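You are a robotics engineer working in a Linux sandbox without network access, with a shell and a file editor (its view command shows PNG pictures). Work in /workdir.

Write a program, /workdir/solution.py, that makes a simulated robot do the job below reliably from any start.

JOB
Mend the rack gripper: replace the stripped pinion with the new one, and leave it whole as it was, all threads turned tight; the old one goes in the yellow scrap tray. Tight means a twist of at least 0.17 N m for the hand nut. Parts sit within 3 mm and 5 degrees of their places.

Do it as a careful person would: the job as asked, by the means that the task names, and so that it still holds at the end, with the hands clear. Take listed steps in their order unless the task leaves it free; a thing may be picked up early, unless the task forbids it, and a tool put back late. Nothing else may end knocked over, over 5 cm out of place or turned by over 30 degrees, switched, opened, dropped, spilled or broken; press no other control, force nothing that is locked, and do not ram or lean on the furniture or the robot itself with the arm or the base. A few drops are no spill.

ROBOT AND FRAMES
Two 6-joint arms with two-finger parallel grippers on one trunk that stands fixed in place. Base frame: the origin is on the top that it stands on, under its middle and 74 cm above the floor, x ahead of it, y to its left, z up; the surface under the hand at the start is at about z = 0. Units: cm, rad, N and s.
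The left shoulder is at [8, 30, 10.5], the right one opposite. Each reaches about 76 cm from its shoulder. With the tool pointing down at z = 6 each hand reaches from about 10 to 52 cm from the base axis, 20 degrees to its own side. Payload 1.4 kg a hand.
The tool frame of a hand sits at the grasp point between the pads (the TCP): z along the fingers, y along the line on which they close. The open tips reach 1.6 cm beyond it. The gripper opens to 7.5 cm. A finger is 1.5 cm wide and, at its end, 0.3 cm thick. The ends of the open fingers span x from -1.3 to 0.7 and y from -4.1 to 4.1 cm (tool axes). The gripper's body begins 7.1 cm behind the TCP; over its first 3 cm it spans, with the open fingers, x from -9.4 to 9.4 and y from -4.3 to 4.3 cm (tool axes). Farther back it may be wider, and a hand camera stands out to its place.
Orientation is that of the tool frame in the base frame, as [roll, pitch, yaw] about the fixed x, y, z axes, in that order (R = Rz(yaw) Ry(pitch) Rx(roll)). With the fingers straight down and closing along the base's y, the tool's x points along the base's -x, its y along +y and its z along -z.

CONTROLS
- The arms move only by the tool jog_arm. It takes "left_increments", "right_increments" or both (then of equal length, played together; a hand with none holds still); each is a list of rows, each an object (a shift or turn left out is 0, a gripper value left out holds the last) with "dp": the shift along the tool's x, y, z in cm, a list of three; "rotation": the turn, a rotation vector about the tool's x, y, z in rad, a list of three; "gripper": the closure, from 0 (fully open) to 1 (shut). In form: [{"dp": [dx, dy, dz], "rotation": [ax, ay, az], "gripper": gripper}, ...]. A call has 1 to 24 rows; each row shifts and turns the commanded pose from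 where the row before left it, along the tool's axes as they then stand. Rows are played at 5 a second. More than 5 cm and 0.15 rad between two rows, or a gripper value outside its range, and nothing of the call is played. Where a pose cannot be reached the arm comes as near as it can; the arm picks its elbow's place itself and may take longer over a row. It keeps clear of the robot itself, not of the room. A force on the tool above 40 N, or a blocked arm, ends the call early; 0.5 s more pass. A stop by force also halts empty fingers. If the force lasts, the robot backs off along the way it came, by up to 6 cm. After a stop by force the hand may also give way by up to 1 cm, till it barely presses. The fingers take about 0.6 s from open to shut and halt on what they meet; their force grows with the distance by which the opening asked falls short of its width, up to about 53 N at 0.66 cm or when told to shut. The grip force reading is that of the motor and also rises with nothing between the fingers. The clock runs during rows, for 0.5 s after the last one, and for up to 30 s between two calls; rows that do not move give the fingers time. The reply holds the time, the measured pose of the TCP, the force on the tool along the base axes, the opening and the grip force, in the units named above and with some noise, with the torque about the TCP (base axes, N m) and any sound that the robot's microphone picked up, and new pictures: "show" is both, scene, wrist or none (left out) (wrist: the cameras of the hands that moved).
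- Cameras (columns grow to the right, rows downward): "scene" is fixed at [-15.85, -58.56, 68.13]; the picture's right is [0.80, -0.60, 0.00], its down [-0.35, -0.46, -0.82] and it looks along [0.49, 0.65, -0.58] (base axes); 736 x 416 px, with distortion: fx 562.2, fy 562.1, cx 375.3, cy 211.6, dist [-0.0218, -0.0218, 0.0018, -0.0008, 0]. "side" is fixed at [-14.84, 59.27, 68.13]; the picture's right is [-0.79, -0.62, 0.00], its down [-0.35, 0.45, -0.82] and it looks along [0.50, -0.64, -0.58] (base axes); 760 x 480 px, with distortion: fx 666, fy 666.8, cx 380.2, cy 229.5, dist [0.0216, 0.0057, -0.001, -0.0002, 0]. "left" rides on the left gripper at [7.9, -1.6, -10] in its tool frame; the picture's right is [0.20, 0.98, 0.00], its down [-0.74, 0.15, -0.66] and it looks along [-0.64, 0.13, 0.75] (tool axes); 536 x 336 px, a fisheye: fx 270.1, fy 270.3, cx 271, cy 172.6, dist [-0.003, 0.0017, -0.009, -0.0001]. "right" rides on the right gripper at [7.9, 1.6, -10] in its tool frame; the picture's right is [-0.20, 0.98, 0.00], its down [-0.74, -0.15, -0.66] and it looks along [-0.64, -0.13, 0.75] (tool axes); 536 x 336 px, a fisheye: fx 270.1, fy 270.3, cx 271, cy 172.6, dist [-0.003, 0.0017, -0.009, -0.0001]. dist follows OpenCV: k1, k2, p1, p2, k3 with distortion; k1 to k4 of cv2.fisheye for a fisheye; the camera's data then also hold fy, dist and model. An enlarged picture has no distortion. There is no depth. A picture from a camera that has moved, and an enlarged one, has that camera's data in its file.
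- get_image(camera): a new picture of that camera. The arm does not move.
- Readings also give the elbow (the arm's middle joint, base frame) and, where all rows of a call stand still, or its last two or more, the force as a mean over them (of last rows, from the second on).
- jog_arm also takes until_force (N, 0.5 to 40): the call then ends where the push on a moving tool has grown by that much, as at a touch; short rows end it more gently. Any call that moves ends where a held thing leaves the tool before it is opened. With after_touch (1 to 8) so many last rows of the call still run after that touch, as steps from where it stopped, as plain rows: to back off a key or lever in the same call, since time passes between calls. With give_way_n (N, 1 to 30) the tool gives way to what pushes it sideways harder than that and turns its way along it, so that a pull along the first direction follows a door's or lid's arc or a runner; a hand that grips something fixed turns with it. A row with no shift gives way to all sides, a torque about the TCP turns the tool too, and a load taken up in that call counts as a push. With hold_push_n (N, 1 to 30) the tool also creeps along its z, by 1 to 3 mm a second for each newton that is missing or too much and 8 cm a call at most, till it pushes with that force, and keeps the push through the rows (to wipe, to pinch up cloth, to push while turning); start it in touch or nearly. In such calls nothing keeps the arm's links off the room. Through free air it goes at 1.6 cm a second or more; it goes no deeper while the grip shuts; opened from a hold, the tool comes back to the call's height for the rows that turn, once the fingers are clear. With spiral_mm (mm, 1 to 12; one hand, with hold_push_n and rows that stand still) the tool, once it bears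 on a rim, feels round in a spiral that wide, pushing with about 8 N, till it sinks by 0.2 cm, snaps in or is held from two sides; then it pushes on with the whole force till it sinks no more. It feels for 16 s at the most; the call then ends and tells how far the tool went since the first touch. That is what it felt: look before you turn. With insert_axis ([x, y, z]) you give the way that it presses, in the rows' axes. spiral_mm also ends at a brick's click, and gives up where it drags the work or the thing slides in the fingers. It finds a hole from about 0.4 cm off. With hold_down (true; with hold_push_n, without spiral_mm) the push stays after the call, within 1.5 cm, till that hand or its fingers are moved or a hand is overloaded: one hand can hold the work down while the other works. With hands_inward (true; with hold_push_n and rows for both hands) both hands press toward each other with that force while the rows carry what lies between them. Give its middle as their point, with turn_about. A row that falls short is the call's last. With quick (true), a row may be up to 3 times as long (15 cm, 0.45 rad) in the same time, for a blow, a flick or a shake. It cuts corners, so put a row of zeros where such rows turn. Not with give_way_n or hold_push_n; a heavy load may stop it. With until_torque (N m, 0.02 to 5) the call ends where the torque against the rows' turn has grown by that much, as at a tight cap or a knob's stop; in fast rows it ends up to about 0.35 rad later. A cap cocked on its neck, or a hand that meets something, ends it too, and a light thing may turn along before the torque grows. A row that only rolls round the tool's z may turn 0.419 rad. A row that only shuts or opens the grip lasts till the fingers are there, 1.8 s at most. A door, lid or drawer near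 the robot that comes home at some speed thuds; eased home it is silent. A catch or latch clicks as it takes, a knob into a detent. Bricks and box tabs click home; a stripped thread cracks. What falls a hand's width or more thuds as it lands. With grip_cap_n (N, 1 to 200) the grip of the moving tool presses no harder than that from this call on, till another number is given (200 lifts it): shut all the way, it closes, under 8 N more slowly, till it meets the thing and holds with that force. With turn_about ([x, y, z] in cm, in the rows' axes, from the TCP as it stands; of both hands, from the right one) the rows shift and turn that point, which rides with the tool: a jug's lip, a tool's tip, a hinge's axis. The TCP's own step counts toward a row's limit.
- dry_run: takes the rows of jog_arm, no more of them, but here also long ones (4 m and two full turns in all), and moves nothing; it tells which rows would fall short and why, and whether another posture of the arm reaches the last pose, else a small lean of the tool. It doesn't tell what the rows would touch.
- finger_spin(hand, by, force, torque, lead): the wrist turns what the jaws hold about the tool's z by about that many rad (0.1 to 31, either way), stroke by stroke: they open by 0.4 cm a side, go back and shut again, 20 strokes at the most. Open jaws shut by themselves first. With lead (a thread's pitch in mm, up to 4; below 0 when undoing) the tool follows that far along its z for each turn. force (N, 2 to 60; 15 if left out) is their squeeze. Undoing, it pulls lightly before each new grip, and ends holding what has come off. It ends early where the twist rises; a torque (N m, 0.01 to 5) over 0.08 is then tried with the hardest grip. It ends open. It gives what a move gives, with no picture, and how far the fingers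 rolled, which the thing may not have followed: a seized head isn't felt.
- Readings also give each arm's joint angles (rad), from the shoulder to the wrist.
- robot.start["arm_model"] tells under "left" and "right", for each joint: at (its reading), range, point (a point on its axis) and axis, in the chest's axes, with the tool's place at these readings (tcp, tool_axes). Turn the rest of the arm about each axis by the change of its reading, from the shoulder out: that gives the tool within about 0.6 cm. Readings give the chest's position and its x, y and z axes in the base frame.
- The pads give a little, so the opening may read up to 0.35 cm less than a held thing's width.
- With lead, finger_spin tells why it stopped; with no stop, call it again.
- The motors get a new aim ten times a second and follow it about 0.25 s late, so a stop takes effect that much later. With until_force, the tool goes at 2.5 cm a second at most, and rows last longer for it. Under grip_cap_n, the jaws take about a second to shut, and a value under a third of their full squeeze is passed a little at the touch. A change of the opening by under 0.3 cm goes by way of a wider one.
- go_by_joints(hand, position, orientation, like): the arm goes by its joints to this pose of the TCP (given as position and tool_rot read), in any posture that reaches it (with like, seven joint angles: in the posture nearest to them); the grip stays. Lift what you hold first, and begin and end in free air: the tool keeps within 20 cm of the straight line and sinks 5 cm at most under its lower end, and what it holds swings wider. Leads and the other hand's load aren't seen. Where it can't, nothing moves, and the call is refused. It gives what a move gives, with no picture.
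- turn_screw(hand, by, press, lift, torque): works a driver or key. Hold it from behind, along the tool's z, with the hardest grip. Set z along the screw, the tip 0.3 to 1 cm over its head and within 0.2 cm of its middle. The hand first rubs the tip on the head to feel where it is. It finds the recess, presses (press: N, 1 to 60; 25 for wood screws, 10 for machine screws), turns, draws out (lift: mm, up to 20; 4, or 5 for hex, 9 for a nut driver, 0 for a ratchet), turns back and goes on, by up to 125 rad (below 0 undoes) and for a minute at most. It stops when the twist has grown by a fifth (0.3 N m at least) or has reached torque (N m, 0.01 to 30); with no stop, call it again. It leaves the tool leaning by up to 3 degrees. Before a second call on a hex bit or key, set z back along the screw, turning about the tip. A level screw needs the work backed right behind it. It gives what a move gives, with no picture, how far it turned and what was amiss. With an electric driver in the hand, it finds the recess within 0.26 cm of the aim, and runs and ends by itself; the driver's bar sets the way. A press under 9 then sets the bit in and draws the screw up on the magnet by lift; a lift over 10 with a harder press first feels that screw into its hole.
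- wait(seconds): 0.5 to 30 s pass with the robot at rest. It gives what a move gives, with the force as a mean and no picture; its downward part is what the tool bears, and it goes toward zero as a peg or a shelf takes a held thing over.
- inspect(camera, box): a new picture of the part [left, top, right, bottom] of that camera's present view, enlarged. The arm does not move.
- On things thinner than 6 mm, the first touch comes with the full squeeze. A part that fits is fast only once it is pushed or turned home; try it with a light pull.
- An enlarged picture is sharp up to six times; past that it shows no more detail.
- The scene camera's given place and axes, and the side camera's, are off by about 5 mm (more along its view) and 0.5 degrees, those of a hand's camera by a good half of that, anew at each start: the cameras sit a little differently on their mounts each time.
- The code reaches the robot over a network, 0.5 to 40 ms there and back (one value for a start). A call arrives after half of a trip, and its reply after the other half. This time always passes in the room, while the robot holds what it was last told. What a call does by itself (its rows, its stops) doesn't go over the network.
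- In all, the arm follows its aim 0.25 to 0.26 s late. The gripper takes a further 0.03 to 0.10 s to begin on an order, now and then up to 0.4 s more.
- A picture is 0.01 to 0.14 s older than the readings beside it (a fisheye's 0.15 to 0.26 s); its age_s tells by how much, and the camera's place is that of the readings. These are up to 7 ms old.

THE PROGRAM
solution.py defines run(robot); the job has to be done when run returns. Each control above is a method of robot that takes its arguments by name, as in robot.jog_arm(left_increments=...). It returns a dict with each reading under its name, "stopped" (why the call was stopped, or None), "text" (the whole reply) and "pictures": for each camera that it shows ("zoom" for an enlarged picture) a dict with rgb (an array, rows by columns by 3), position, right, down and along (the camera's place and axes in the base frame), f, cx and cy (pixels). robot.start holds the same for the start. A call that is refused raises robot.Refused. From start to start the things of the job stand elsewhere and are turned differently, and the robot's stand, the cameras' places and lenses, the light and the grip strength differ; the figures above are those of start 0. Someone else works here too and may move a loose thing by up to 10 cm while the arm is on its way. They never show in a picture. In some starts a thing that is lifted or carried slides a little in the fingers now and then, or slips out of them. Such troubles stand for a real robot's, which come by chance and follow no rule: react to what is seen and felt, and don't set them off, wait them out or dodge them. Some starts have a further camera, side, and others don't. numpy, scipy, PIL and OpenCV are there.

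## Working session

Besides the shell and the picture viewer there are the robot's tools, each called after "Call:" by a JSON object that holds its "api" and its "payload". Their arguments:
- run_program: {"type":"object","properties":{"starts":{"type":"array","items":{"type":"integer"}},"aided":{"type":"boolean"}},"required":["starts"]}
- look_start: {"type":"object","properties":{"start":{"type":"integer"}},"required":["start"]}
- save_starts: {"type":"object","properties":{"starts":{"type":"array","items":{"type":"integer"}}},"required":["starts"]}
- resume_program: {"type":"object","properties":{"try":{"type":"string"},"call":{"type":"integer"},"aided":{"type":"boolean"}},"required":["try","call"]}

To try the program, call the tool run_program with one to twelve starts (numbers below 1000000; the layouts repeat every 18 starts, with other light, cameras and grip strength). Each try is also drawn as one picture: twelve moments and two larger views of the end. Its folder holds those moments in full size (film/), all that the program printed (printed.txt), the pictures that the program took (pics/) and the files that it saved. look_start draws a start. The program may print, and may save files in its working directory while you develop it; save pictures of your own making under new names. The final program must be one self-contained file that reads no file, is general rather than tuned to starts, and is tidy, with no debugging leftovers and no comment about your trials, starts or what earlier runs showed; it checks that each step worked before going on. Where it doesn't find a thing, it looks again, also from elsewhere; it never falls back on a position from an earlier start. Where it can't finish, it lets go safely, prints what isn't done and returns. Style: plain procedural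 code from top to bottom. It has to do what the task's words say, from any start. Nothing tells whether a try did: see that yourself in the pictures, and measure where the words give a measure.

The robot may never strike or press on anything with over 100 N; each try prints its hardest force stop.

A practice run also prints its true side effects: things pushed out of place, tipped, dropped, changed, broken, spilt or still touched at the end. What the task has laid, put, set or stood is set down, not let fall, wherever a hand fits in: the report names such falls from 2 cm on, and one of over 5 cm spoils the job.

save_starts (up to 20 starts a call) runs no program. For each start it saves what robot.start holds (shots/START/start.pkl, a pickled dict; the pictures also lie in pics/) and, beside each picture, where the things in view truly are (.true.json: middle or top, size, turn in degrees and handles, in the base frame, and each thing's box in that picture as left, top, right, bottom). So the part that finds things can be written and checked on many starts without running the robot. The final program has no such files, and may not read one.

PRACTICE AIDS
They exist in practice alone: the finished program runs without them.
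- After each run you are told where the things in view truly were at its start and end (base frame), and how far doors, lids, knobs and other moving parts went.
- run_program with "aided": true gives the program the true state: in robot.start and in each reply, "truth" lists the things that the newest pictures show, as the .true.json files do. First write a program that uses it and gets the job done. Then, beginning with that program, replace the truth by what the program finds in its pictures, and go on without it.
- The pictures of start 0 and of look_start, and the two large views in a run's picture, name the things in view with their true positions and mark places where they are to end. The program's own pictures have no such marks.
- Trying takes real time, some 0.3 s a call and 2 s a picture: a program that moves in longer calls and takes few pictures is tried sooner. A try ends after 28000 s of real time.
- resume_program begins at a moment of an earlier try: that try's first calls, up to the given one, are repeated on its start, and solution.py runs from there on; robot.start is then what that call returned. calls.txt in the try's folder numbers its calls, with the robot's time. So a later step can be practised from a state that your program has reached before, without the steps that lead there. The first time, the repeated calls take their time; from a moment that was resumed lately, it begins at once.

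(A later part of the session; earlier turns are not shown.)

```bash
cd /workdir; cat dev/p0_head.py dev/p1_geometry.py dev/p2_shapes.py dev/p3_vision.py
```

```text
"""Replace the stripped pinion of the rack gripper.

Lengths are in cm. A pose is a 4 x 4 matrix in the base frame. The housing's origin is on the table under its pin,
with x along the studs; a loose part's origin is the middle of its foot.
"""
from contextlib import suppress
from itertools import islice, product

import cv2
import numpy as np
from scipy.ndimage import gaussian_filter1d, maximum_filter1d
from scipy.optimize import least_squares
from scipy.spatial import ConvexHull
from scipy.spatial.transform import Rotation

TIP = 1.6
JOINTS = [0, 1, 3, 4, 5, 6]
FRICTION = np.array([0.004, 0.01, 0.005, 0.006, 0.007, 0.007])

FLOOR, DECK, PIN_TOP, STUD_TOP, RACK_TOP = 4.1, 5.15, 5.6, 7.2, 9.9
STUD_X, FINGER_Y = 3.3, 5.67
TEETH, TOOTH_PITCH, PITCH_RADIUS = 14, 0.2 * np.pi, 1.4
THREAD_LEAD, THREAD_LENGTH = 0.1 / (2 * np.pi), 0.6
MOST_LEAN, GOOD_FIT = 0.63, 0.45

YAWS = np.arange(TEETH) * 2 * np.pi / TEETH
CELL = 0.4
GRID = np.stack(np.meshgrid(np.arange(-14, 58, CELL), np.arange(-58, 58, CELL), indexing="ij"), -1)


class Trouble(Exception):
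    """A step did not work; it may be tried again."""


class NoWay(Trouble):
    """A move cannot be planned; nothing has moved."""


class Unseen(Trouble):
    """A thing was looked for from everywhere, in vain."""


# ---------------------------------------------------------------- geometry

def frame(position=(0, 0, 0), rotation=None):
    T = np.eye(4)
    T[:3, 3] = position
    if rotation is not None:
        T[:3, :3] = rotation
    return T


def turn(vector):
    return Rotation.from_rotvec(vector).as_matrix()


def turn_vector(R):
    return Rotation.from_matrix(R).as_rotvec()


def upright(position, yaw=0.0):
    return frame(position, turn([0, 0, yaw]))


def downward(position, yaw):
    """A tool pose with the fingers straight down; at yaw 0 the hand's camera is on the -x side."""
    return frame(position, turn([0, 0, yaw]) @ np.diag([-1.0, 1, -1]))


def raised(T, height):
    return frame([0, 0, height]) @ T


def inverse(T):
    return frame(-T[:3, :3].T @ T[:3, 3], T[:3, :3].T)


def carry(T, points):
    return np.asarray(points, float) @ T[:3, :3].T + T[:3, 3]


def difference(A, B):
    """The shift and turn that take B to A, along the axes that both are given in."""
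    return np.r_[A[:3, 3] - B[:3, 3], turn_vector(A[:3, :3] @ B[:3, :3].T)]


def displaced(T, change):
    return frame(T[:3, 3] + change[:3], turn(change[3:]) @ T[:3, :3])


def nearest_rotation(M):
    u, _, vt = np.linalg.svd(M)
    return u @ vt


def heading(T):
    return np.arctan2(-T[0, 1], T[1, 1])


def lean(T):
    return np.arccos(np.clip(T[2, 2], -1, 1))


def askew(T):
    return lean(T) > 0.1


def wrap(angle, period=2 * np.pi):
    return (angle + period / 2) % period - period / 2


def length(v):
    return np.linalg.norm(v, axis=-1)


def at_height(eye, point, height):
    """Where the line of sight through a point passes this height."""
    return eye + (point - eye) * (height - eye[2]) / (point[2] - eye[2])


def segment(a, b, spacing=0.3):
    """Samples of a straight edge; each row holds a point and the edge's direction."""
    a, b = np.array(a, float), np.array(b, float)
    count = max(1, round(length(b - a) / spacing))
    share = (np.arange(count) + 0.5) / count
    return np.c_[a + share[:, None] * (b - a), np.tile((b - a) / length(b - a), (count, 1))]


def rectangle(x, y, z, spacing=0.3):
    corners = [(-x, -y, z), (x, -y, z), (x, y, z), (-x, y, z)]
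    return np.vstack([segment(corners[i - 1], corners[i], spacing) for i in range(4)])


def circle(x, y, z, radius, count=24):
    a = np.arange(count) * 2 * np.pi / count
    return np.c_[x + radius * np.cos(a), y + radius * np.sin(a), np.full(count, z), -np.sin(a), np.cos(a), 0 * a]


def block(xs, ys, zs):
    return np.array([(x, y, z) for x in xs for y in ys for z in zs], float)


def drum(x, y, zs, radius):
    return np.vstack([circle(x, y, z, radius, 16)[:, :3] for z in zs])


def placed(T, shape):
    """A shape is a pair: samples of its edges, and the corner points of convex solids that fill it."""
    edges, solids = shape
    return np.c_[carry(T, edges[:, :3]), edges[:, 3:] @ T[:3, :3].T], [carry(T, s) for s in solids]


def joined(shapes):
    return np.vstack([edges for edges, _ in shapes]), [s for _, solids in shapes for s in solids]


def hidden(points, eye, solids):
    rays = eye - points
    rays /= length(rays)[:, None]
    blocked = np.zeros(len(points), bool)
    for solid in solids:
        faces = ConvexHull(solid).equations
        slope = rays @ faces[:, :3].T
        slope[np.abs(slope) < 1e-9] = 1e-9
        cross = -(points @ faces[:, :3].T + faces[:, 3] + 0.03) / slope
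        enter = np.where(slope < 0, cross, -np.inf).max(1)
        leave = np.where(slope > 0, cross, np.inf).min(1)
        blocked |= (enter < leave) & (leave > 0)
    return blocked


# ---------------------------------------------------------------- shapes of the things

def body_shape():
    edges = [rectangle(4.4, 7.6, DECK), rectangle(4.4, 7.6, 3.6, 0.5), rectangle(2.32, 7.23, DECK),
             rectangle(5.52, 8.58, 0.56, 0.5), circle(-STUD_X, 0, STUD_TOP, 0.2, 8), circle(STUD_X, 0, STUD_TOP, 0.2, 8)]
    solids = [block((-4.4, 4.4), (-7.6, 7.6), (3.6, FLOOR))]
    for side in (-1, 1):
        solids += [block((side * 2.32, side * 4.4), (-7.6, 7.6), (3.6, DECK)),
                   block((-4.4, 4.4), (side * 7.23, side * 7.6), (3.6, DECK))]
    return np.vstack(edges), solids


def rack_shape(teeth=True):
    """The rack on the +x side, with its finger at +y and a gap between two teeth at y = 0."""
    edges = [segment((x, y, 5.6), (x, y, 9.6), 0.4) for x in (-0.865, 0.865) for y in (5.17, 6.38)]
    edges += [segment((x, 5.4, 9.86), (x, 6.2, 9.86)) for x in (-0.865, 0.865)]
    edges.append(segment((-0.6, 6.38, 9.86), (0.6, 6.38, 9.86)))
    if teeth:
        edges.append(segment((1.75, -2.8, 5.14), (2.25, -2.8, 5.14), 0.15))
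        edges += [segment((1.25, y + side * 0.066, 5.14), (1.69, y + side * 0.223, 5.14), 0.22)
                  for y in (np.arange(-4, 6) + 0.5) * TOOTH_PITCH for side in (-1, 1)]
    solids = [block((-0.865, 0.865), (5.17, 6.38), (FLOOR, 9.86)), block((-0.75, 0.75), (4.95, 5.3), (7.4, 9.7))]
    return np.vstack(edges), solids


def nut_shape():
    edges = [circle(0, 0, 1.3, 1.172, 48), circle(0, 0, 1.3, 0.336, 20), circle(0, 0, 0.44, 1.2, 48),
             circle(0, 0, 0, 0.7, 30), circle(0, 0, 0, 0.336, 20)]
    return np.vstack(edges), [drum(0, 0, (0.44, 1.3), 1.19), drum(0, 0, (0, 0.44), 0.7)]


def cover_shape():
    """The cover is clear, so it hides nothing."""
    edges = [rectangle(4.39, 2.795, z) for z in (0.02, 0.78)]
    edges += [circle(x, 0, z, radius, count) for z in (0.02, 0.78)
              for x, radius, count in ((-STUD_X, 0.37, 12), (0, 0.88, 24), (STUD_X, 0.37, 12))]
    return np.vstack(edges), []


def hub_shape():
    edges = [circle(0, 0, 2.4, 0.7, 30), circle(0, 0, 2.4, 0.333, 20), circle(0, 0, 2.3, 0.8, 30), circle(0, 0, 0, 0.333, 20)]
    return np.vstack(edges), [drum(0, 0, (0, 1), 1.66), np.r_[drum(0, 0, (0, 2.3), 0.8), drum(0, 0, [2.4], 0.7)]]


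def pinion_shape():
    flank = [(1.2, 0.146), (1.4, 0.134), (1.58, 0.061)]
    tooth = [segment((a[0], side * a[1], z), (b[0], side * b[1], z), 0.1)
             for a, b in zip(flank, flank[1:]) for side in (-1, 1) for z in (0, 1)]
    tooth += [segment((1.6, -0.03, z), (1.6, 0.03, z)) for z in (0, 1)]
    return joined([hub_shape()] + [placed(upright([0, 0, 0], yaw), (np.vstack(tooth), [])) for yaw in YAWS])


def finger_shape(opening):
    edges, solids = [], []
    for side in (-1, 1):
        at = np.array([0, side * opening / 2, 0])
        mirror = np.array([1, side, 1])
        for a, b in (((0.66, 0.243, 1.2), (0.666, 0.545, -0.5)), ((0.698, 0.655, -1.3), (0.707, 1.779, -4)),
                     ((-1.6, -0.047, 0), (-3.82, 0.069, -2.5)), ((0.49, 0.08, TIP), (0.49, 0.2, TIP))):
            edges.append(segment(at + mirror * a, at + mirror * b, 0.06 if a[2] == TIP else 0.15))
        tip = np.r_[block((0.72, -0.7), (-0.03, 0.28), [1.68]), block((0.75, -2.7), (-0.03, 0.72), [-1.2])]
        root = np.r_[tip[4:], block((0.8, -8), (-0.03, 3.2), [-7])]
        solids += [at + mirror * tip, at + mirror * root]
    return np.vstack(edges), solids


def hand_points(opening):
    """Points on the underside of the fingers, the gripper's body and its camera (tool axes)."""
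    points = [block(np.linspace(0.7, back, 4), (-opening / 2 - thick, opening / 2 + thick, -opening / 2, opening / 2), [z])
              for z, back, thick in ((TIP, -0.6, 0.25), (0, -1.7, 0.5), (-1.3, -2.8, 0.7), (-2.6, -3.9, 1.2),
                                     (-4, -5.2, 1.8), (-5.5, -6.6, 2.2))]
    points += [block(np.linspace(-9.4, 1.5, 6), np.linspace(-5, 5, 5), [-7]), block((4, 6, 8, 9.6), (-3, 0, 3), [-8.5])]
    return np.vstack(points)


def new_part(name, colour, place):
    """A part with its place in the housing. It looks the same again after a turn by its period, if it is not round.

    The fingers open to its gape and grip it across its width, with their tips at grip above its foot.
    """
    part = {"name": name, "colour": colour, "place": frame(place), "seated": True, "lost": False}
    if colour == "blue":
        part.update(shape=nut_shape(), outline=np.r_[drum(0, 0, (0.44, 1.3), 1.25), drum(0, 0, [0], 0.7)],
                    width=2.25, gape=3.55, grip=0.25, period=0)
    elif colour == "tinted":
        part.update(shape=cover_shape(), outline=np.r_[rectangle(4.4, 2.8, 0, 0.8), rectangle(4.4, 2.8, 0.8, 0.8)][:, :3],
                    width=5.5, gape=6.25, grip=0.15, period=np.pi)
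    else:
        part.update(shape=pinion_shape(), outline=np.r_[drum(0, 0, (0, 1), 1.6), drum(0, 0, [2.4], 0.8)],
                    width=1.5, gape=2.8, grip=1.3, period=2 * np.pi / TEETH)
    return dict(part, height=part["outline"][:, 2].max(), radius=length(part["outline"][:, :2]).max())


# ---------------------------------------------------------------- fitting shapes to pictures

def camera_pose(picture):
    return frame(picture["position"], nearest_rotation(np.c_[picture["right"], picture["down"], picture["along"]]))


def project(picture, points):
    points = carry(inverse(picture["pose"]), points)
    xy = points[:, :2] / np.maximum(points[:, 2:], 1e-3)
    if picture.get("model") == "fisheye":
        r = np.maximum(length(xy), 1e-9)
        angle = np.arctan(r)
        xy = xy * (angle * np.polyval([*picture["dist"][::-1], 1], np.minimum(angle, 1.2) ** 2) / r)[:, None]
    elif "dist" in picture:
        r2 = np.minimum((xy ** 2).sum(1), 1.5)
        xy = xy * np.polyval([*picture["dist"][1::-1], 1], r2)[:, None]
    return xy * [picture["f"], picture.get("fy", picture["f"])] + [picture["cx"], picture["cy"]]


def within(picture, pixels, margin=4):
    size = np.array(picture["rgb"].shape[1::-1])
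    return ((pixels >= margin) & (pixels <= size - 1 - margin)).all(-1)


def edge_field(tones):
    """At each pixel, twice the direction across the edge there, as a vector whose length tells how clear it is."""
    smooth = cv2.GaussianBlur(tones, (0, 0), 1.5)
    slope = cv2.Sobel(smooth, -1, 1, 0) / 8 + 1j * cv2.Sobel(smooth, -1, 0, 1) / 8
    field = (slope ** 2).sum(2) / ((np.abs(slope) ** 2).sum(2) + 3)
    return cv2.GaussianBlur(np.dstack([field.real, field.imag]).astype(np.float32), (0, 0), 1.5)


def prepared(picture, point, scale):
    """An enlarged picture made ready for fitting, with no more than so many pixels to a cm at this point."""
    share = min(1, scale * length(point - picture["pose"][:3, 3]) / picture["f"])
    rgb = cv2.resize(picture["rgb"].astype(np.float32), None, fx=share, fy=share, interpolation=cv2.INTER_AREA)
    tones = np.sqrt(255 * rgb)
    return dict(picture, rgb=rgb, tones=tones, field=edge_field(tones), f=share * picture["f"],
                **{key: share * (picture[key] + 0.5) - 0.5 for key in ("cx", "cy")})


def edge_pixels(picture, T, edges):
    points = carry(T, edges[:, :3])
    pixels = project(picture, points)
    along = project(picture, points + 0.01 * edges[:, 3:] @ T[:3, :3].T) - pixels
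    return pixels, np.c_[along[:, 1], -along[:, 0]] / np.maximum(length(along), 1e-9)[:, None]


def visible_edges(picture, T, shape):
    """The edge samples that are in the picture and not behind the shape itself or one of the picture's screens."""
    edges, solids = shape
    points = carry(T, edges[:, :3])
    seen = ~hidden(points, picture["pose"][:3, 3], [carry(T, solid) for solid in solids] + picture["screens"])
    return edges[seen & within(picture, project(picture, points))]


def nearest_edges(picture, pixels, normals, reach):
    """How far along its normal each pixel is from a colour edge, and how strong that edge is."""
    steps = np.arange(-reach - 2, reach + 2.01, 0.5)
    profile = 0
    for aside in (-1.2, 0, 1.2):
        spots = (pixels + aside * normals[:, ::-1] * [-1, 1])[:, None] + steps[:, None] * normals[:, None]
        profile = profile + cv2.remap(picture["tones"], spots.astype(np.float32), None, cv2.INTER_LINEAR,
                                      borderMode=cv2.BORDER_REPLICATE) / 3
    slope = 2 * length(gaussian_filter1d(profile, 1.5, axis=1, order=1))
    peak = np.zeros(slope.shape, bool)
    peak[:, 4:-4] = (slope[:, 4:-4] >= slope[:, 3:-5]) & (slope[:, 4:-4] > slope[:, 5:-3])
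    merit = peak * np.sqrt(slope) * np.exp(-(steps / reach) ** 2)
    best = np.clip(merit.argmax(1), 1, len(steps) - 2)
    before, top, after = (slope[np.arange(len(best)), best + k] for k in (-1, 0, 1))
    offset = steps[best] + np.clip(0.25 * (before - after) / np.minimum(before - 2 * top + after, -1e-9), -0.5, 0.5)
    return offset, top * peak.any(1)


def best_guesses(picture, guesses, shape, span):
    """The guessed poses, each moved level by up to span cm to where it best lies on the picture's edges; best first."""
    eye, middle = picture["pose"], shape[0][:, :3].mean(0)
    scale = picture["f"] / max(carry(inverse(eye) @ guesses[0], middle)[2], 5)
    reach = int(min(span * scale, 200))
    field = np.pad(picture["field"], ((reach, reach), (reach, reach), (0, 0)))
    found = []
    for T in guesses:
        pixels, normals = edge_pixels(picture, T, visible_edges(picture, T, shape))
        score = np.zeros((2 * reach + 1, 2 * reach + 1), np.float32)
        for (u, v), normal in zip(np.round(pixels).astype(int), (normals @ [1, 1j]) ** 2):
            score += field[v:v + 2 * reach + 1, u:u + 2 * reach + 1] @ np.float32([normal.real, normal.imag])
        v, u = np.unravel_index(score.argmax(), score.shape)
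        ray = carry(T, middle) - eye[:3, 3]
        moved = ray + eye[:3, :2] @ [u - reach, v - reach] / scale
        found.append((score.max() / (len(pixels) + 30), frame(moved * ray[2] / moved[2] - ray) @ T))
    return [T for _, T in sorted(found, key=lambda pair: -pair[0])]


def fit_shape(picture, T, shape, freedom, reaches=(14, 11, 8, 6, 4, 3, 2.5)):
    """Pull a shape's pose onto the picture's edges; freedom tells how far it may be off along and about its axes.

    Returns the pose and its quality: the share of its visible edges that the picture bears out, with most weight on
    the direction in which that share is least.
    """
    guess, firmness = T, 0.5 / np.square(freedom)
    for reach in reaches:
        edges = visible_edges(picture, T, shape)
        if len(edges) < 20:
            return T, 0.0
        pixels, normals = edge_pixels(picture, T, edges)
        offset, strength = nearest_edges(picture, pixels, normals, reach)
        found = pixels + offset[:, None] * normals

        def misses(pose):
            return ((project(picture, carry(pose, edges[:, :3])) - found) * normals).sum(1)

        for _ in range(3):
            miss = misses(T)
            J = np.array([misses(T @ displaced(np.eye(4), step)) - miss for step in 1e-4 * np.eye(6)]).T / 1e-4
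            weight = np.clip((strength - 1) / 6, 0, 1) / (1 + (4 * miss / reach) ** 2)
            strayed = difference(inverse(guess) @ T, np.eye(4))
            step = np.linalg.solve(J.T @ (J * weight[:, None]) + np.diag(firmness),
                                   -J.T @ (weight * miss) - firmness * strayed)
            T = T @ displaced(np.eye(4), step)
    field = cv2.remap(picture["field"], found[None].astype(np.float32), None, cv2.INTER_LINEAR)[0] @ [1, -1j]
    borne = (np.abs(misses(T)) < 1) & (strength > 1.8) & ((field * (normals @ [1, 1j]) ** 2).real > 0.1)
    weights = np.square(normals @ circle(0, 0, 0, 1, 12)[:6, :2].T)
    shares = borne @ weights / np.maximum(weights.sum(0), len(shape[0]) / 10)
    return T, np.sqrt(shares.min() * shares.mean())


def find_shape(picture, guesses, shape, span, freedom, tries=2):
    """The best fit that starts from one of the guessed poses; a weak one is tried again from all around."""
    starts, best = best_guesses(picture, guesses, shape, span)[:tries], (guesses[0], 0.0)
    for _ in range(3):
        fit = max((fit_shape(picture, T, shape, freedom) for T in starts), key=lambda fit: fit[1])
        if fit[1] <= best[1]:
            break
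        best, ray = fit, carry(fit[0], shape[0][:, :3].mean(0)) - picture["pose"][:3, 3]
        if fit[1] > 0.72:
            break
        starts = [frame(stretch * ray) @ fit[0] for stretch in (-0.04, 0, 0.04)]
        if fit[1] < 0.6:
            starts += [fit[0] @ frame(shift) for shift in 0.035 * length(ray) * circle(0, 0, 0, 1, 4)[:, :3]]
    return best


# ---------------------------------------------------------------- colours, seen from above

def table_colour(picture):
    rgb = picture["rgb"] + 4.0
    return np.median(rgb[(rgb[..., 1] > 1.1 * rgb[..., 0]) & (rgb[..., 1] > 0.95 * rgb[..., 2]) & (rgb[..., 1] > 45)], 0)


def colour_mask(picture, colour):
    """Colours are judged against the table's green, which takes out the camera's cast."""
    logs = np.log((cv2.GaussianBlur(picture["rgb"].astype(np.float32), (0, 0), 0.8) + 4) / picture["green"])
    red, light, blue = logs[..., 0] - logs[..., 1], logs[..., 1], logs[..., 2] - logs[..., 1]
    pale, warm = red + blue, red - blue
    return {"table": (pale < 0.11) & (pale > -0.3) & (np.abs(warm) < 0.3) & (light > -1.1),
            "white": (pale > 0.14) & (pale < 0.55) & (np.abs(warm) < 0.35) & (light > -0.2),
            "tinted": (blue > np.maximum(0.045 - 0.6 * red, 0.65 * np.minimum(red, 0.15))) & (blue < 0.3)
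            & (red < 0.55) & (np.abs(light) < 0.7),
            "blue": (blue > 0.45) & (warm < -0.6),
            "brown": (red > 0.2) & (red < 0.75) & (warm > 0.33) & (blue > -0.65) & (light < -0.1),
            "yellow": (blue < -0.65) & (red < 0.8),
            "red": red > 0.8}[colour]


def plan_view(picture, colour, height):
    """For each cell of the grid, whether the picture shows this colour at that height over it."""
    pixels = project(picture, np.c_[GRID.reshape(-1, 2), np.full(GRID[..., 0].size, height)]).reshape(GRID.shape)
    mask = colour_mask(picture, colour).astype(np.float32)
    return cv2.remap(mask, pixels.astype(np.float32), None, cv2.INTER_LINEAR)


def footprint(cells, T, half):
    """Which of the cells lie in a rectangle about the pose T."""
    return (np.abs((cells - T[:2, 3]) @ upright([0, 0, 0], heading(T))[:2, :2]) <= half).all(-1)


def colour_pattern(colour):
    """What a thing looks like from above, as patches.

    Each has a colour, a height, a middle, an outer and an inner half size, and the colour's share in it when the
    thing is not there and when it is.
    """
    if colour == "red":
        return ([("red", 8.3, (0, y), (0.8, 0.6), 0, -0.1, 1) for y in (-5.8, 5.8)]
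                + [("table", 4.5, (0, 0), (4.2, 7.4), 0, 0.5, 0), ("table", 2, (0, 0), (10, 13), (7, 10), -0.2, 1)])
    if colour == "tinted":
        face, ring = (0.5, (0, 0), (4.4, 2.8), 0), (0.5, (0, 0), (6.2, 4.6), (5, 3.4))
        return [(colour, *face, 0, 1), (colour, *ring, 3, 0), ("table", *ring, -0.3, 1)]
    face, ring = (1, (0, 0), (0.9, 0.9), 0), (1, (0, 0), (3.4, 3.4), (2.2, 2.2))
    return [(colour, *face, 0, 1), ("table", *face, 0.5, 0), (colour, *ring, 0.3, 0), ("table", *ring, -0.3, 1)]


def spot(picture, colour, near=None):
    """Places where a thing of this colour may be, as pairs of a score (up to 1) and a pose.

    It has to stand alone on the table, unless it is sought near a given place.
    """
    patches = [(plan_view(picture, shade, height), *rest) for shade, height, *rest in colour_pattern(colour)
               if near is None or shade == colour]
    yaws = np.arange(-9, 9) * np.pi / 18 if colour in ("red", "tinted") else [0]
    scores = np.ones((len(yaws), *GRID.shape[:2]), np.float32)
    if near is not None:
        scores *= length(GRID - near[:2]) < 18
    for score, yaw in zip(scores, yaws):
        for seen, middle, outer, inner, absent, present in patches:
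            reach = np.ceil((length(middle) + length(outer)) / CELL)
            cells = CELL * np.mgrid[-reach:reach + 1, -reach:reach + 1].transpose(1, 2, 0)
            T = upright([0, 0, 0], yaw) @ frame([*middle, 0])
            kernel = footprint(cells, T, outer) & ~footprint(cells, T, np.subtract(inner, 1e-6))
            share = cv2.filter2D(seen, -1, (kernel / kernel.sum()).astype(np.float32))
            score *= np.maximum((share - absent) / (present - absent), 0)
    best, places = scores.max(0), []
    for _ in range(4):
        cell = np.unravel_index(best.argmax(), best.shape)
        places.append((float(best[cell]), upright([*GRID[cell], 0], yaws[scores[:, cell[0], cell[1]].argmax()])))
        best[length(GRID - GRID[cell]) < 1 + length(patches[0][2])] = -1
    return places


def spot_tray(picture):
    """The radius and the pose of the largest disc within the outline of the picture's largest yellow patch."""
    yellow = (plan_view(picture, "yellow", 1.6) > 0.5).astype(np.uint8)
    yellow = cv2.morphologyEx(yellow, cv2.MORPH_OPEN, np.ones((3, 3)))
    patches = cv2.findContours(widened(yellow, CELL), cv2.RETR_EXTERNAL, cv2.CHAIN_APPROX_NONE)[0]
    if patches:
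        cv2.fillConvexPoly(yellow, cv2.convexHull(max(patches, key=cv2.contourArea)), 1)
    radii = CELL * (cv2.distanceTransform(yellow, cv2.DIST_L2, 5) - 1)
    return radii.max(), upright([*GRID[radii >= radii.max() - 0.3].mean(0), 0.4])
```

```bash
cd /workdir; cat dev/p4_arms.py dev/p5_ways.py
```

```text
# ---------------------------------------------------------------- arms

def tool_reading(reply, hand):
    return frame(reply[hand + "_position"], Rotation.from_euler("xyz", reply[hand + "_tool_rot"]).as_matrix())


def new_arm(start, hand):
    """An arm's model and state.

    "joints" and "aim" are in the motors' terms; the true joint angles differ from theirs by "offsets". "mount" is
    the camera's pose in the tool's frame, and "hold" that of the "held" part. The arm fell short of the "refused" poses.
    """
    model = start["arm_model"][hand]
    chest = frame(start["chest position"], nearest_rotation(np.array(start["chest axes"]).T))
    axes = np.array(model["axis"])[JOINTS] @ chest[:3, :3].T
    arm = {"hand": hand, "rest": np.array(model["at"])[JOINTS], "range": np.array(model["range"])[JOINTS],
           "axes": axes / length(axes)[:, None], "pivots": carry(chest, np.array(model["point"])[JOINTS]),
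           "tool": chest @ frame(model["tcp"], nearest_rotation(np.array(model["tool_axes"]).T)),
           "offsets": np.zeros(6), "mount": inverse(tool_reading(start, hand)) @ camera_pose(start["pictures"][hand]),
           "held": None, "hold": None, "refused": [], "mounted": False, "calibrated": False}
    note_reply(arm, start)
    start_afresh(arm)
    return arm


def start_afresh(arm):
    arm.update(aim=forward(arm, arm["joints"])[0], meant=arm["joints"], drag=np.zeros(6))


def note_reply(arm, reply):
    hand = arm["hand"]
    joints = np.array(reply[hand + "_joint angles"])[JOINTS]
    finer = solve_joints(arm, tool_reading(reply, hand), joints)
    arm.update(joints=joints if finer is None else finer, opening=reply[hand + "_opening"])
    return reply


def forward(arm, joints):
    """The tool's pose at these joint angles, and its Jacobian."""
    T, axes, pivots = np.eye(4), [], []
    for axis, pivot, R in zip(arm["axes"], arm["pivots"], turn(arm["axes"] * (joints - arm["rest"])[:, None])):
        axes.append(T[:3, :3] @ axis)
        pivots.append(carry(T, pivot))
        T = T @ frame(pivot - R @ pivot, R)
    T = T @ arm["tool"]
    return T, np.c_[np.cross(axes, T[:3, 3] - pivots), axes].T


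def polar(arm, position):
    """The distance and bearing of a place from the arm's base."""
    x, y = position[:2] - arm["pivots"][0, :2]
    return np.hypot(x, y), np.arctan2(y, x)


def solve_joints(arm, T, joints=None):
    """Joint angles, elbow up, that put the tool at T; None if it is out of reach."""
    if joints is None:
        bearing = polar(arm, carry(T @ inverse(arm["tool"]), arm["pivots"][5]))[1]
        joints = np.array([bearing * np.sign(arm["axes"][0, 2]), 0.3, 1.6, 1.2, np.pi / 2,
                           wrap(heading(T) - bearing) * np.sign(arm["axes"][5, 2])])
    for _ in range(14):
        pose, J = forward(arm, joints)
        miss = difference(T, pose)
        if np.abs(miss).max() < 2e-4:
            return joints
        step = np.linalg.lstsq(J, miss, rcond=None)[0]
        joints = joints + step * min(1, 0.5 / np.abs(step).max())
    return None


def true_pose(arm):
    return forward(arm, arm["joints"] + arm["offsets"])[0]


def meant_pose(arm):
    return forward(arm, arm["meant"] + arm["offsets"])[0]


def joints_for(arm, T, margin=0.04):
    """The motors' angles that truly put the tool at T; None if they cannot."""
    joints = solve_joints(arm, T)
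    if joints is None:
        return None
    joints = joints - arm["offsets"]
    return joints if np.all((joints > arm["range"][:, 0] + margin) & (joints < arm["range"][:, 1] - margin)) else None


def leaning_joints(arm, T):
    """The motors' angles for T, with the fingers leaning outward as far as the wrist needs it."""
    bearing, angle = polar(arm, T[:3, 3])[1], 0
    while angle < 1:
        joints = solve_joints(arm, displaced(T, angle * np.array([0, 0, 0, np.sin(bearing), -np.cos(bearing), 0])))
        excess = 0.15 if joints is None else joints[3] - arm["offsets"][3] - arm["range"][3, 1] + 0.02
        if excess <= 0:
            return np.clip(joints - arm["offsets"], arm["range"][:, 0] + 0.015, arm["range"][:, 1] - 0.015)
        angle += 0.6 * excess + 0.004
    raise NoWay(f"the {arm['hand']} hand cannot reach {np.round(T[:3, 3], 1)}")


def play(robot, arm, way, opening=None, **options):
    """Lead the motors through a list of joint angles, one row for each, aiming ahead of each joint's friction.

    With an opening, the fingers go to it first. Notices when a held part has left the fingers.
    """
    rows = [] if opening is None else [{"gripper": 1 - opening / 7.5}]
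    for joints in way:
        arm["drag"] = np.clip(arm["drag"] + (joints - arm["meant"]) / 0.003, -1, 1)
        arm["meant"] = joints
        aimed = np.clip(joints + arm["drag"] * FRICTION, arm["range"][:, 0] + 0.014, arm["range"][:, 1] - 0.014)
        before, arm["aim"] = arm["aim"], forward(arm, aimed)[0]
        step = inverse(before) @ arm["aim"]
        rows.append({"dp": step[:3, 3].tolist(), "rotation": turn_vector(step[:3, :3]).tolist()})
    for first in range(0, len(rows), 24):
        try:
            reply = robot.jog_arm(**{arm["hand"] + "_increments": rows[first:first + 24]}, quick=True, **options)
        except robot.Refused:
            start_afresh(arm)
            raise
        note_reply(arm, reply)
        short = "out of reach" in reply["text"]
        if short:
            arm["refused"].append(meant_pose(arm))
        if short or reply["stopped"]:
            start_afresh(arm)
        part = arm["held"]
        if part and arm["opening"] < part["squeezed"] + 0.25:
            part.update(pose=true_pose(arm) @ arm["hold"], lost=True)
            arm["held"] = None
            raise Trouble(f"the {part['name']} slipped out of the fingers")
        if reply["stopped"] and "until_torque" in options:
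            break
        if reply["stopped"] or (short and way):
            raise Trouble(f"the {arm['hand']} arm did not get there: {reply['stopped'] or 'out of reach'}")
    return reply


def correct_aim(arm, share):
    """In free air the motors' place tells where their aim lies; the next rows make up for its error."""
    told = forward(arm, arm["joints"] + arm["drag"] * FRICTION)[0]
    arm["aim"] = displaced(arm["aim"], share * difference(told, arm["aim"]))


def straight(arm, here, T, step):
    """Joint angles along the straight way between two true poses."""
    change = difference(T, here)
    count = int(max(length(change[:3]) / step, length(change[3:]) / 0.15)) + 1
    return [leaning_joints(arm, displaced(here, change * (k + 1) / count)) for k in range(count)]


def glide(robot, arm, T, step=0.4):
    way = straight(arm, meant_pose(arm), T, step)
    return play(robot, arm, way + way[-1:])


def shift_up(robot, arm, height, step=0.4):
    return glide(robot, arm, raised(meant_pose(arm), height), step)


def set_opening(robot, arm, opening, **options):
    return play(robot, arm, [], opening, **options)


def held_up(arm):
    """How far the tool stays above the place that it is sent to."""
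    return true_pose(arm)[2, 3] - meant_pose(arm)[2, 3]


# ---------------------------------------------------------------- ways through the room

def part_points(part):
    return carry(part["pose"], part["outline"])


def at_housing(room, place, margin=0.0):
    return footprint(place[:2], room["housing"], (5.6 + margin, 8.6 + margin))


def cell_index(points):
    return np.clip(np.round((points[..., :2] - GRID[0, 0]) / CELL).astype(int), 0, np.array(GRID.shape[:2]) - 1)


def ground(room, without=()):
    """How high things stand over each cell.

    Where no bare table was seen, a slope is taken to rise from the edge. A large patch of that kind ahead of the robot
    is taken for a steep board that faces it.
    """
    H, known = room["housing"], room["bare"].copy()
    heights = np.zeros(known.shape, np.float32)
    blocks = [((0, 0), (5.6, 8.6), 0.8), ((0, 0), (4.5, 7.7), DECK)]
    for side, shift in zip((1, -1), room["racks"]):
        blocks += [((side * STUD_X, 0), (0.4, 0.4), STUD_TOP), ((0, side * (FINGER_Y + shift)), (0.9, 0.75), RACK_TOP)]
    for middle, half, top in blocks:
        heights = np.maximum(heights, top * footprint(GRID, H @ frame([*middle, 0]), half))
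    posts = [((0, 0), 5.3, 4.6), ((0, 0), 4.6, 6.5), ((0, 0), 3.8, 13)] + [((x, 0), 2.2, 40) for x in range(-13, 0, 2)]
    posts += [(arm["pivots"][0, :2], 5, 40) for arm in room["arms"].values()]
    for middle, radius, top in posts:
        heights = np.maximum(heights, top * (length(GRID - middle) < radius))
    if room["tray"] is not None:
        away = length(GRID - room["tray"][:2, 3])
        heights = np.maximum(heights, np.where(away < 3.8, 0.4, 3.0) * (away < 8))
    for part in room["parts"]:
        if not part["lost"] and all(arm["held"] is not part for arm in room["arms"].values()):
            points = part_points(part)
            under = np.zeros(known.shape, np.uint8)
            cv2.fillConvexPoly(under, cv2.convexHull(cell_index(points)[:, ::-1].astype(np.int32)), 1)
            known |= widened(under, 1.2) > 0
            if all(part is not other for other in without):
                heights = np.maximum(heights, points[:, 2].max() * under)
    known |= widened(heights, 1.2) > 0
    inward = CELL * (cv2.distanceTransform((~known).astype(np.uint8), cv2.DIST_L2, 3) - 1)
    large = (widened(inward, 6) > 4) & ~known & (GRID[..., 0] > H[0, 3])
    board = np.minimum(2 * CELL * np.cumsum(large, 0), 27) * large
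    return np.max([heights, 1.4 * inward, board], 0).astype(np.float32)


def widened(heights, margin):
    size = 2 * round(margin / CELL) + 1
    return cv2.dilate(heights, cv2.getStructuringElement(cv2.MORPH_ELLIPSE, (size, size)))


def depth_into(heights, T, points):
    """By how much a pose has to rise for the points, given in its axes, to lie above the heights, or each of several."""
    points = carry(T, points)
    return (heights[(..., *cell_index(points).T)] - np.maximum(points[:, 2], 0)).max(-1)


def refusals(arm, T, tolerance):
    return sum(length(difference(T, pose) / tolerance) < 1 for pose in arm["refused"])


def best_pose(room, arm, choices, part, need):
    """Of these pairs of a cost and a tool pose, the pose within reach that leaves the hand most room and a clear view.

    The room has to be at least need; below 0 it tells how deep the hand may seem to reach into other things.
    """
    heights = ground(room, [part])
    wider = {margin: widened(heights, margin) for margin in (0.4, 0.8, 1.6, 2.4)}
    points = np.r_[hand_points(part["gape"]), np.linspace([2.5, 0, -1.5], arm["mount"][:3, 3], 8)]
    rated, yaw = [], heading(meant_pose(arm))
    for cost, T in choices:
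        margin = max([min(-depth_into(heights, T, points), 0)] + [m for m in wider if depth_into(wider[m], T, points) < 0.02])
        roll = abs(wrap(heading(T) - polar(arm, T[:3, 3])[1]))
        cost += 3 * refusals(arm, T, [4, 4, 12, 0.25, 0.25, 0.25])
        beyond_trunk = T[0, 3] < 10 and T[1, 3] * arm["pivots"][0, 1] < 0
        if margin >= need and not beyond_trunk:
            rated.append((cost + 0.35 * roll + 0.5 * abs(wrap(heading(T) - yaw)) - max(margin, 0) - 4 * min(margin, 0), T))
    reachable = (T for _, T in sorted(rated, key=lambda pair: pair[0])
                 if joints_for(arm, T) is not None and joints_for(arm, raised(T, 3.2), 0.02) is not None)
    return next((T for T in islice(reachable, 8) if has_way(room, arm, raised(T, 2))), None)


def swing(arm, T, timing, bulge):
    """Poses from the present one to T that swing round the arm's base, by up to bulge farther out halfway.

    The hand turns in the first half of the way at timing 0, in the second at 1, and else all along.
    """
    ends = []
    for pose in (meant_pose(arm), T):
        radius, bearing = polar(arm, pose[:3, 3])
        tilt = turn_vector(inverse(downward([0, 0, 0], heading(pose)))[:3, :3] @ pose[:3, :3])
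        ends.append(np.array([radius, bearing, wrap(heading(pose) - bearing), pose[2, 3], *tilt]))
    change = np.abs(ends[1] - ends[0])
    span = np.hypot(change[0] + 2 * abs(bulge), change[1] * max(ends[0][0], ends[1][0]))
    count = int(max(span, (15 if timing in (0, 1) else 10) * length(change[[2, 4, 5]]))) + 2
    poses = []
    for share in np.linspace(0, 1, count):
        radius, bearing, _, height, *tilt = ends[0] + share * (ends[1] - ends[0])
        radius = np.clip(radius + bulge * np.sin(np.pi * share), min(radius, 19), max(radius, 40))
        roll = ends[0][2] + np.clip(2 * share - timing if timing in (0, 1) else share, 0, 1) * (ends[1][2] - ends[0][2])
        place = arm["pivots"][0, :2] + radius * np.array([np.cos(bearing), np.sin(bearing)])
        poses.append(downward([*place, height], bearing + roll) @ frame(rotation=turn(tilt)))
    return poses


def way_to(room, arm, T):
    """Joint angles that take the hand up, over or around whatever stands in its way, and down to T.

    At each point it keeps the widest margin that does not force it very high.
    """
    here = meant_pose(arm)
    change = difference(T, here)
    if length(change[:2]) < 1.5 and length(change[3:]) < 0.3:
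        return straight(arm, here, T, 1.5)
    heights = np.maximum(ground(room) + 1.5, 5)
    heights = np.array([widened(heights, margin) for margin in (4, 2.8, 1.6, 0.8)])
    points = hand_points(arm["opening"])
    if arm["held"]:
        points = np.r_[points, carry(arm["hold"], arm["held"]["outline"])]
    routes = []
    for timing, bulge in product((0.5, 0, 1), (0, -8, 8)):
        poses = swing(arm, T, timing, bulge)
        levels = np.array([pose[2, 3] + depth_into(heights, pose, points) for pose in poses])
        tight = (levels[:, :-1] > 16).sum(1)
        levels = levels[np.arange(len(poses)), tight]
        cost = levels.max() + 2 * tight.max() + 0.4 * tight.sum() + (timing != 0.5) + 3 * (bulge != 0)
        routes.append((cost + 1000 * (levels.max() > 24), poses, maximum_filter1d(levels, 7)))
    _, poses, levels = min(routes, key=lambda route: route[0])
    if levels.max() > 24:
        raise NoWay(f"the {arm['hand']} hand has no clear way to {np.round(T[:3, 3], 1)}")
    levels = np.maximum(levels, np.minimum(here[2, 3], T[2, 3]))
    levels = np.minimum(np.maximum.accumulate(np.maximum(levels, here[2, 3] - np.arange(len(levels)))),
                        np.maximum.accumulate(np.maximum(levels[::-1], T[2, 3] - np.arange(len(levels))))[::-1])
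    poses = [raised(pose, level - pose[2, 3]) for pose, level in zip(poses, levels)]
    way = straight(arm, here, poses[0], 2)
    way.append(way[-1])
    for before, after in zip(poses[::2], poses[2::2] + poses[-1:]):
        steps = int(max(length(difference(after, before)[:3]) / 3.5, length(difference(after, before)[3:]) / 0.3)) + 1
        way += [leaning_joints(arm, displaced(before, difference(after, before) * (k + 1) / steps)) for k in range(steps)]
    return way + way[-1:] + straight(arm, poses[-1], T, 2)


def has_way(room, arm, T):
    """Tells whether the hand can get to T, and rise from there."""
    with suppress(NoWay):
        return bool(way_to(room, arm, T) and straight(arm, T, raised(T, 13 - T[2, 3]), 2))
    return False


def travel(robot, room, arm, T):
    way = way_to(room, arm, T)
    play(robot, arm, way + way[-1:])
    correct_aim(arm, 0.7)


def arrive(robot, room, arm, T):
    """Go to the true pose T and come down onto it with every joint from the same side each time."""
    joints = leaning_joints(arm, T)
    fall = np.linalg.solve(forward(arm, joints)[1], [0, 0, 1, 0, 0, 0])
    sway = np.array([0.012, 0, 0, 0, -0.022, 0.022])
    landing = [joints + height * fall + share * sway
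               for height, share in ((0.7, 1), (0.7, 1), (0.55, 0.6), (0.35, 0.25), (0.15, 0), (0, 0), (0, 0), (0, 0))]
    play(robot, arm, way_to(room, arm, raised(T, 0.7))[:-1] + landing)
    correct_aim(arm, 0.8)


def open_clear(robot, room, arm, opening):
    """Set the empty fingers; among the housing's parts they are lifted before they spread."""
    place = meant_pose(arm)[:3, 3]
    if opening > arm["opening"] + 0.3 and at_housing(room, place) and place[2] < 12:
        shift_up(robot, arm, 12.2 - place[2], 1.5)
    if abs(opening - arm["opening"]) > 0.1:
        set_opening(robot, arm, opening)


def rest_pose(arm):
    return downward(arm["pivots"][0] * [1, 1.05, 0] + [19, 0, 15], 0)


def over_housing(room, arm, roll=0.0):
    place = room["housing"][:3, 3] + [0, 0, 13]
    return downward(place, polar(arm, place)[1] + roll)


def withdraw(robot, room, arm):
    if length(meant_pose(arm)[:3, 3] - rest_pose(arm)[:3, 3]) > 3:
        travel(robot, room, arm, rest_pose(arm))


def go_to_look(robot, room, arm, place, swerve=0.0):
    """Hold the hand high, so that its camera sees the place beyond the fingertips."""
    radius, bearing = polar(arm, place)
    stand = np.clip(radius - 4, 20, 32)
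    bearing = np.clip(bearing + swerve, -1.3, 1.3)
    position = np.array([*(arm["pivots"][0, :2] + stand * np.array([np.cos(bearing), np.sin(bearing)])), 15.5])
    back = position + [-8 * np.cos(bearing), -8 * np.sin(bearing), 10]
    yaw = bearing + np.clip(wrap(np.arctan2(*(place[:2] - back[:2])[::-1]) - bearing), -1.8, 1.8)
    tilt = np.clip(np.arctan2(length(place[:2] - back[:2]), 25) - 0.45, 0, 0.5)
    travel(robot, room, arm, downward(position, yaw) @ frame(rotation=turn([0, -tilt, 0])))
```

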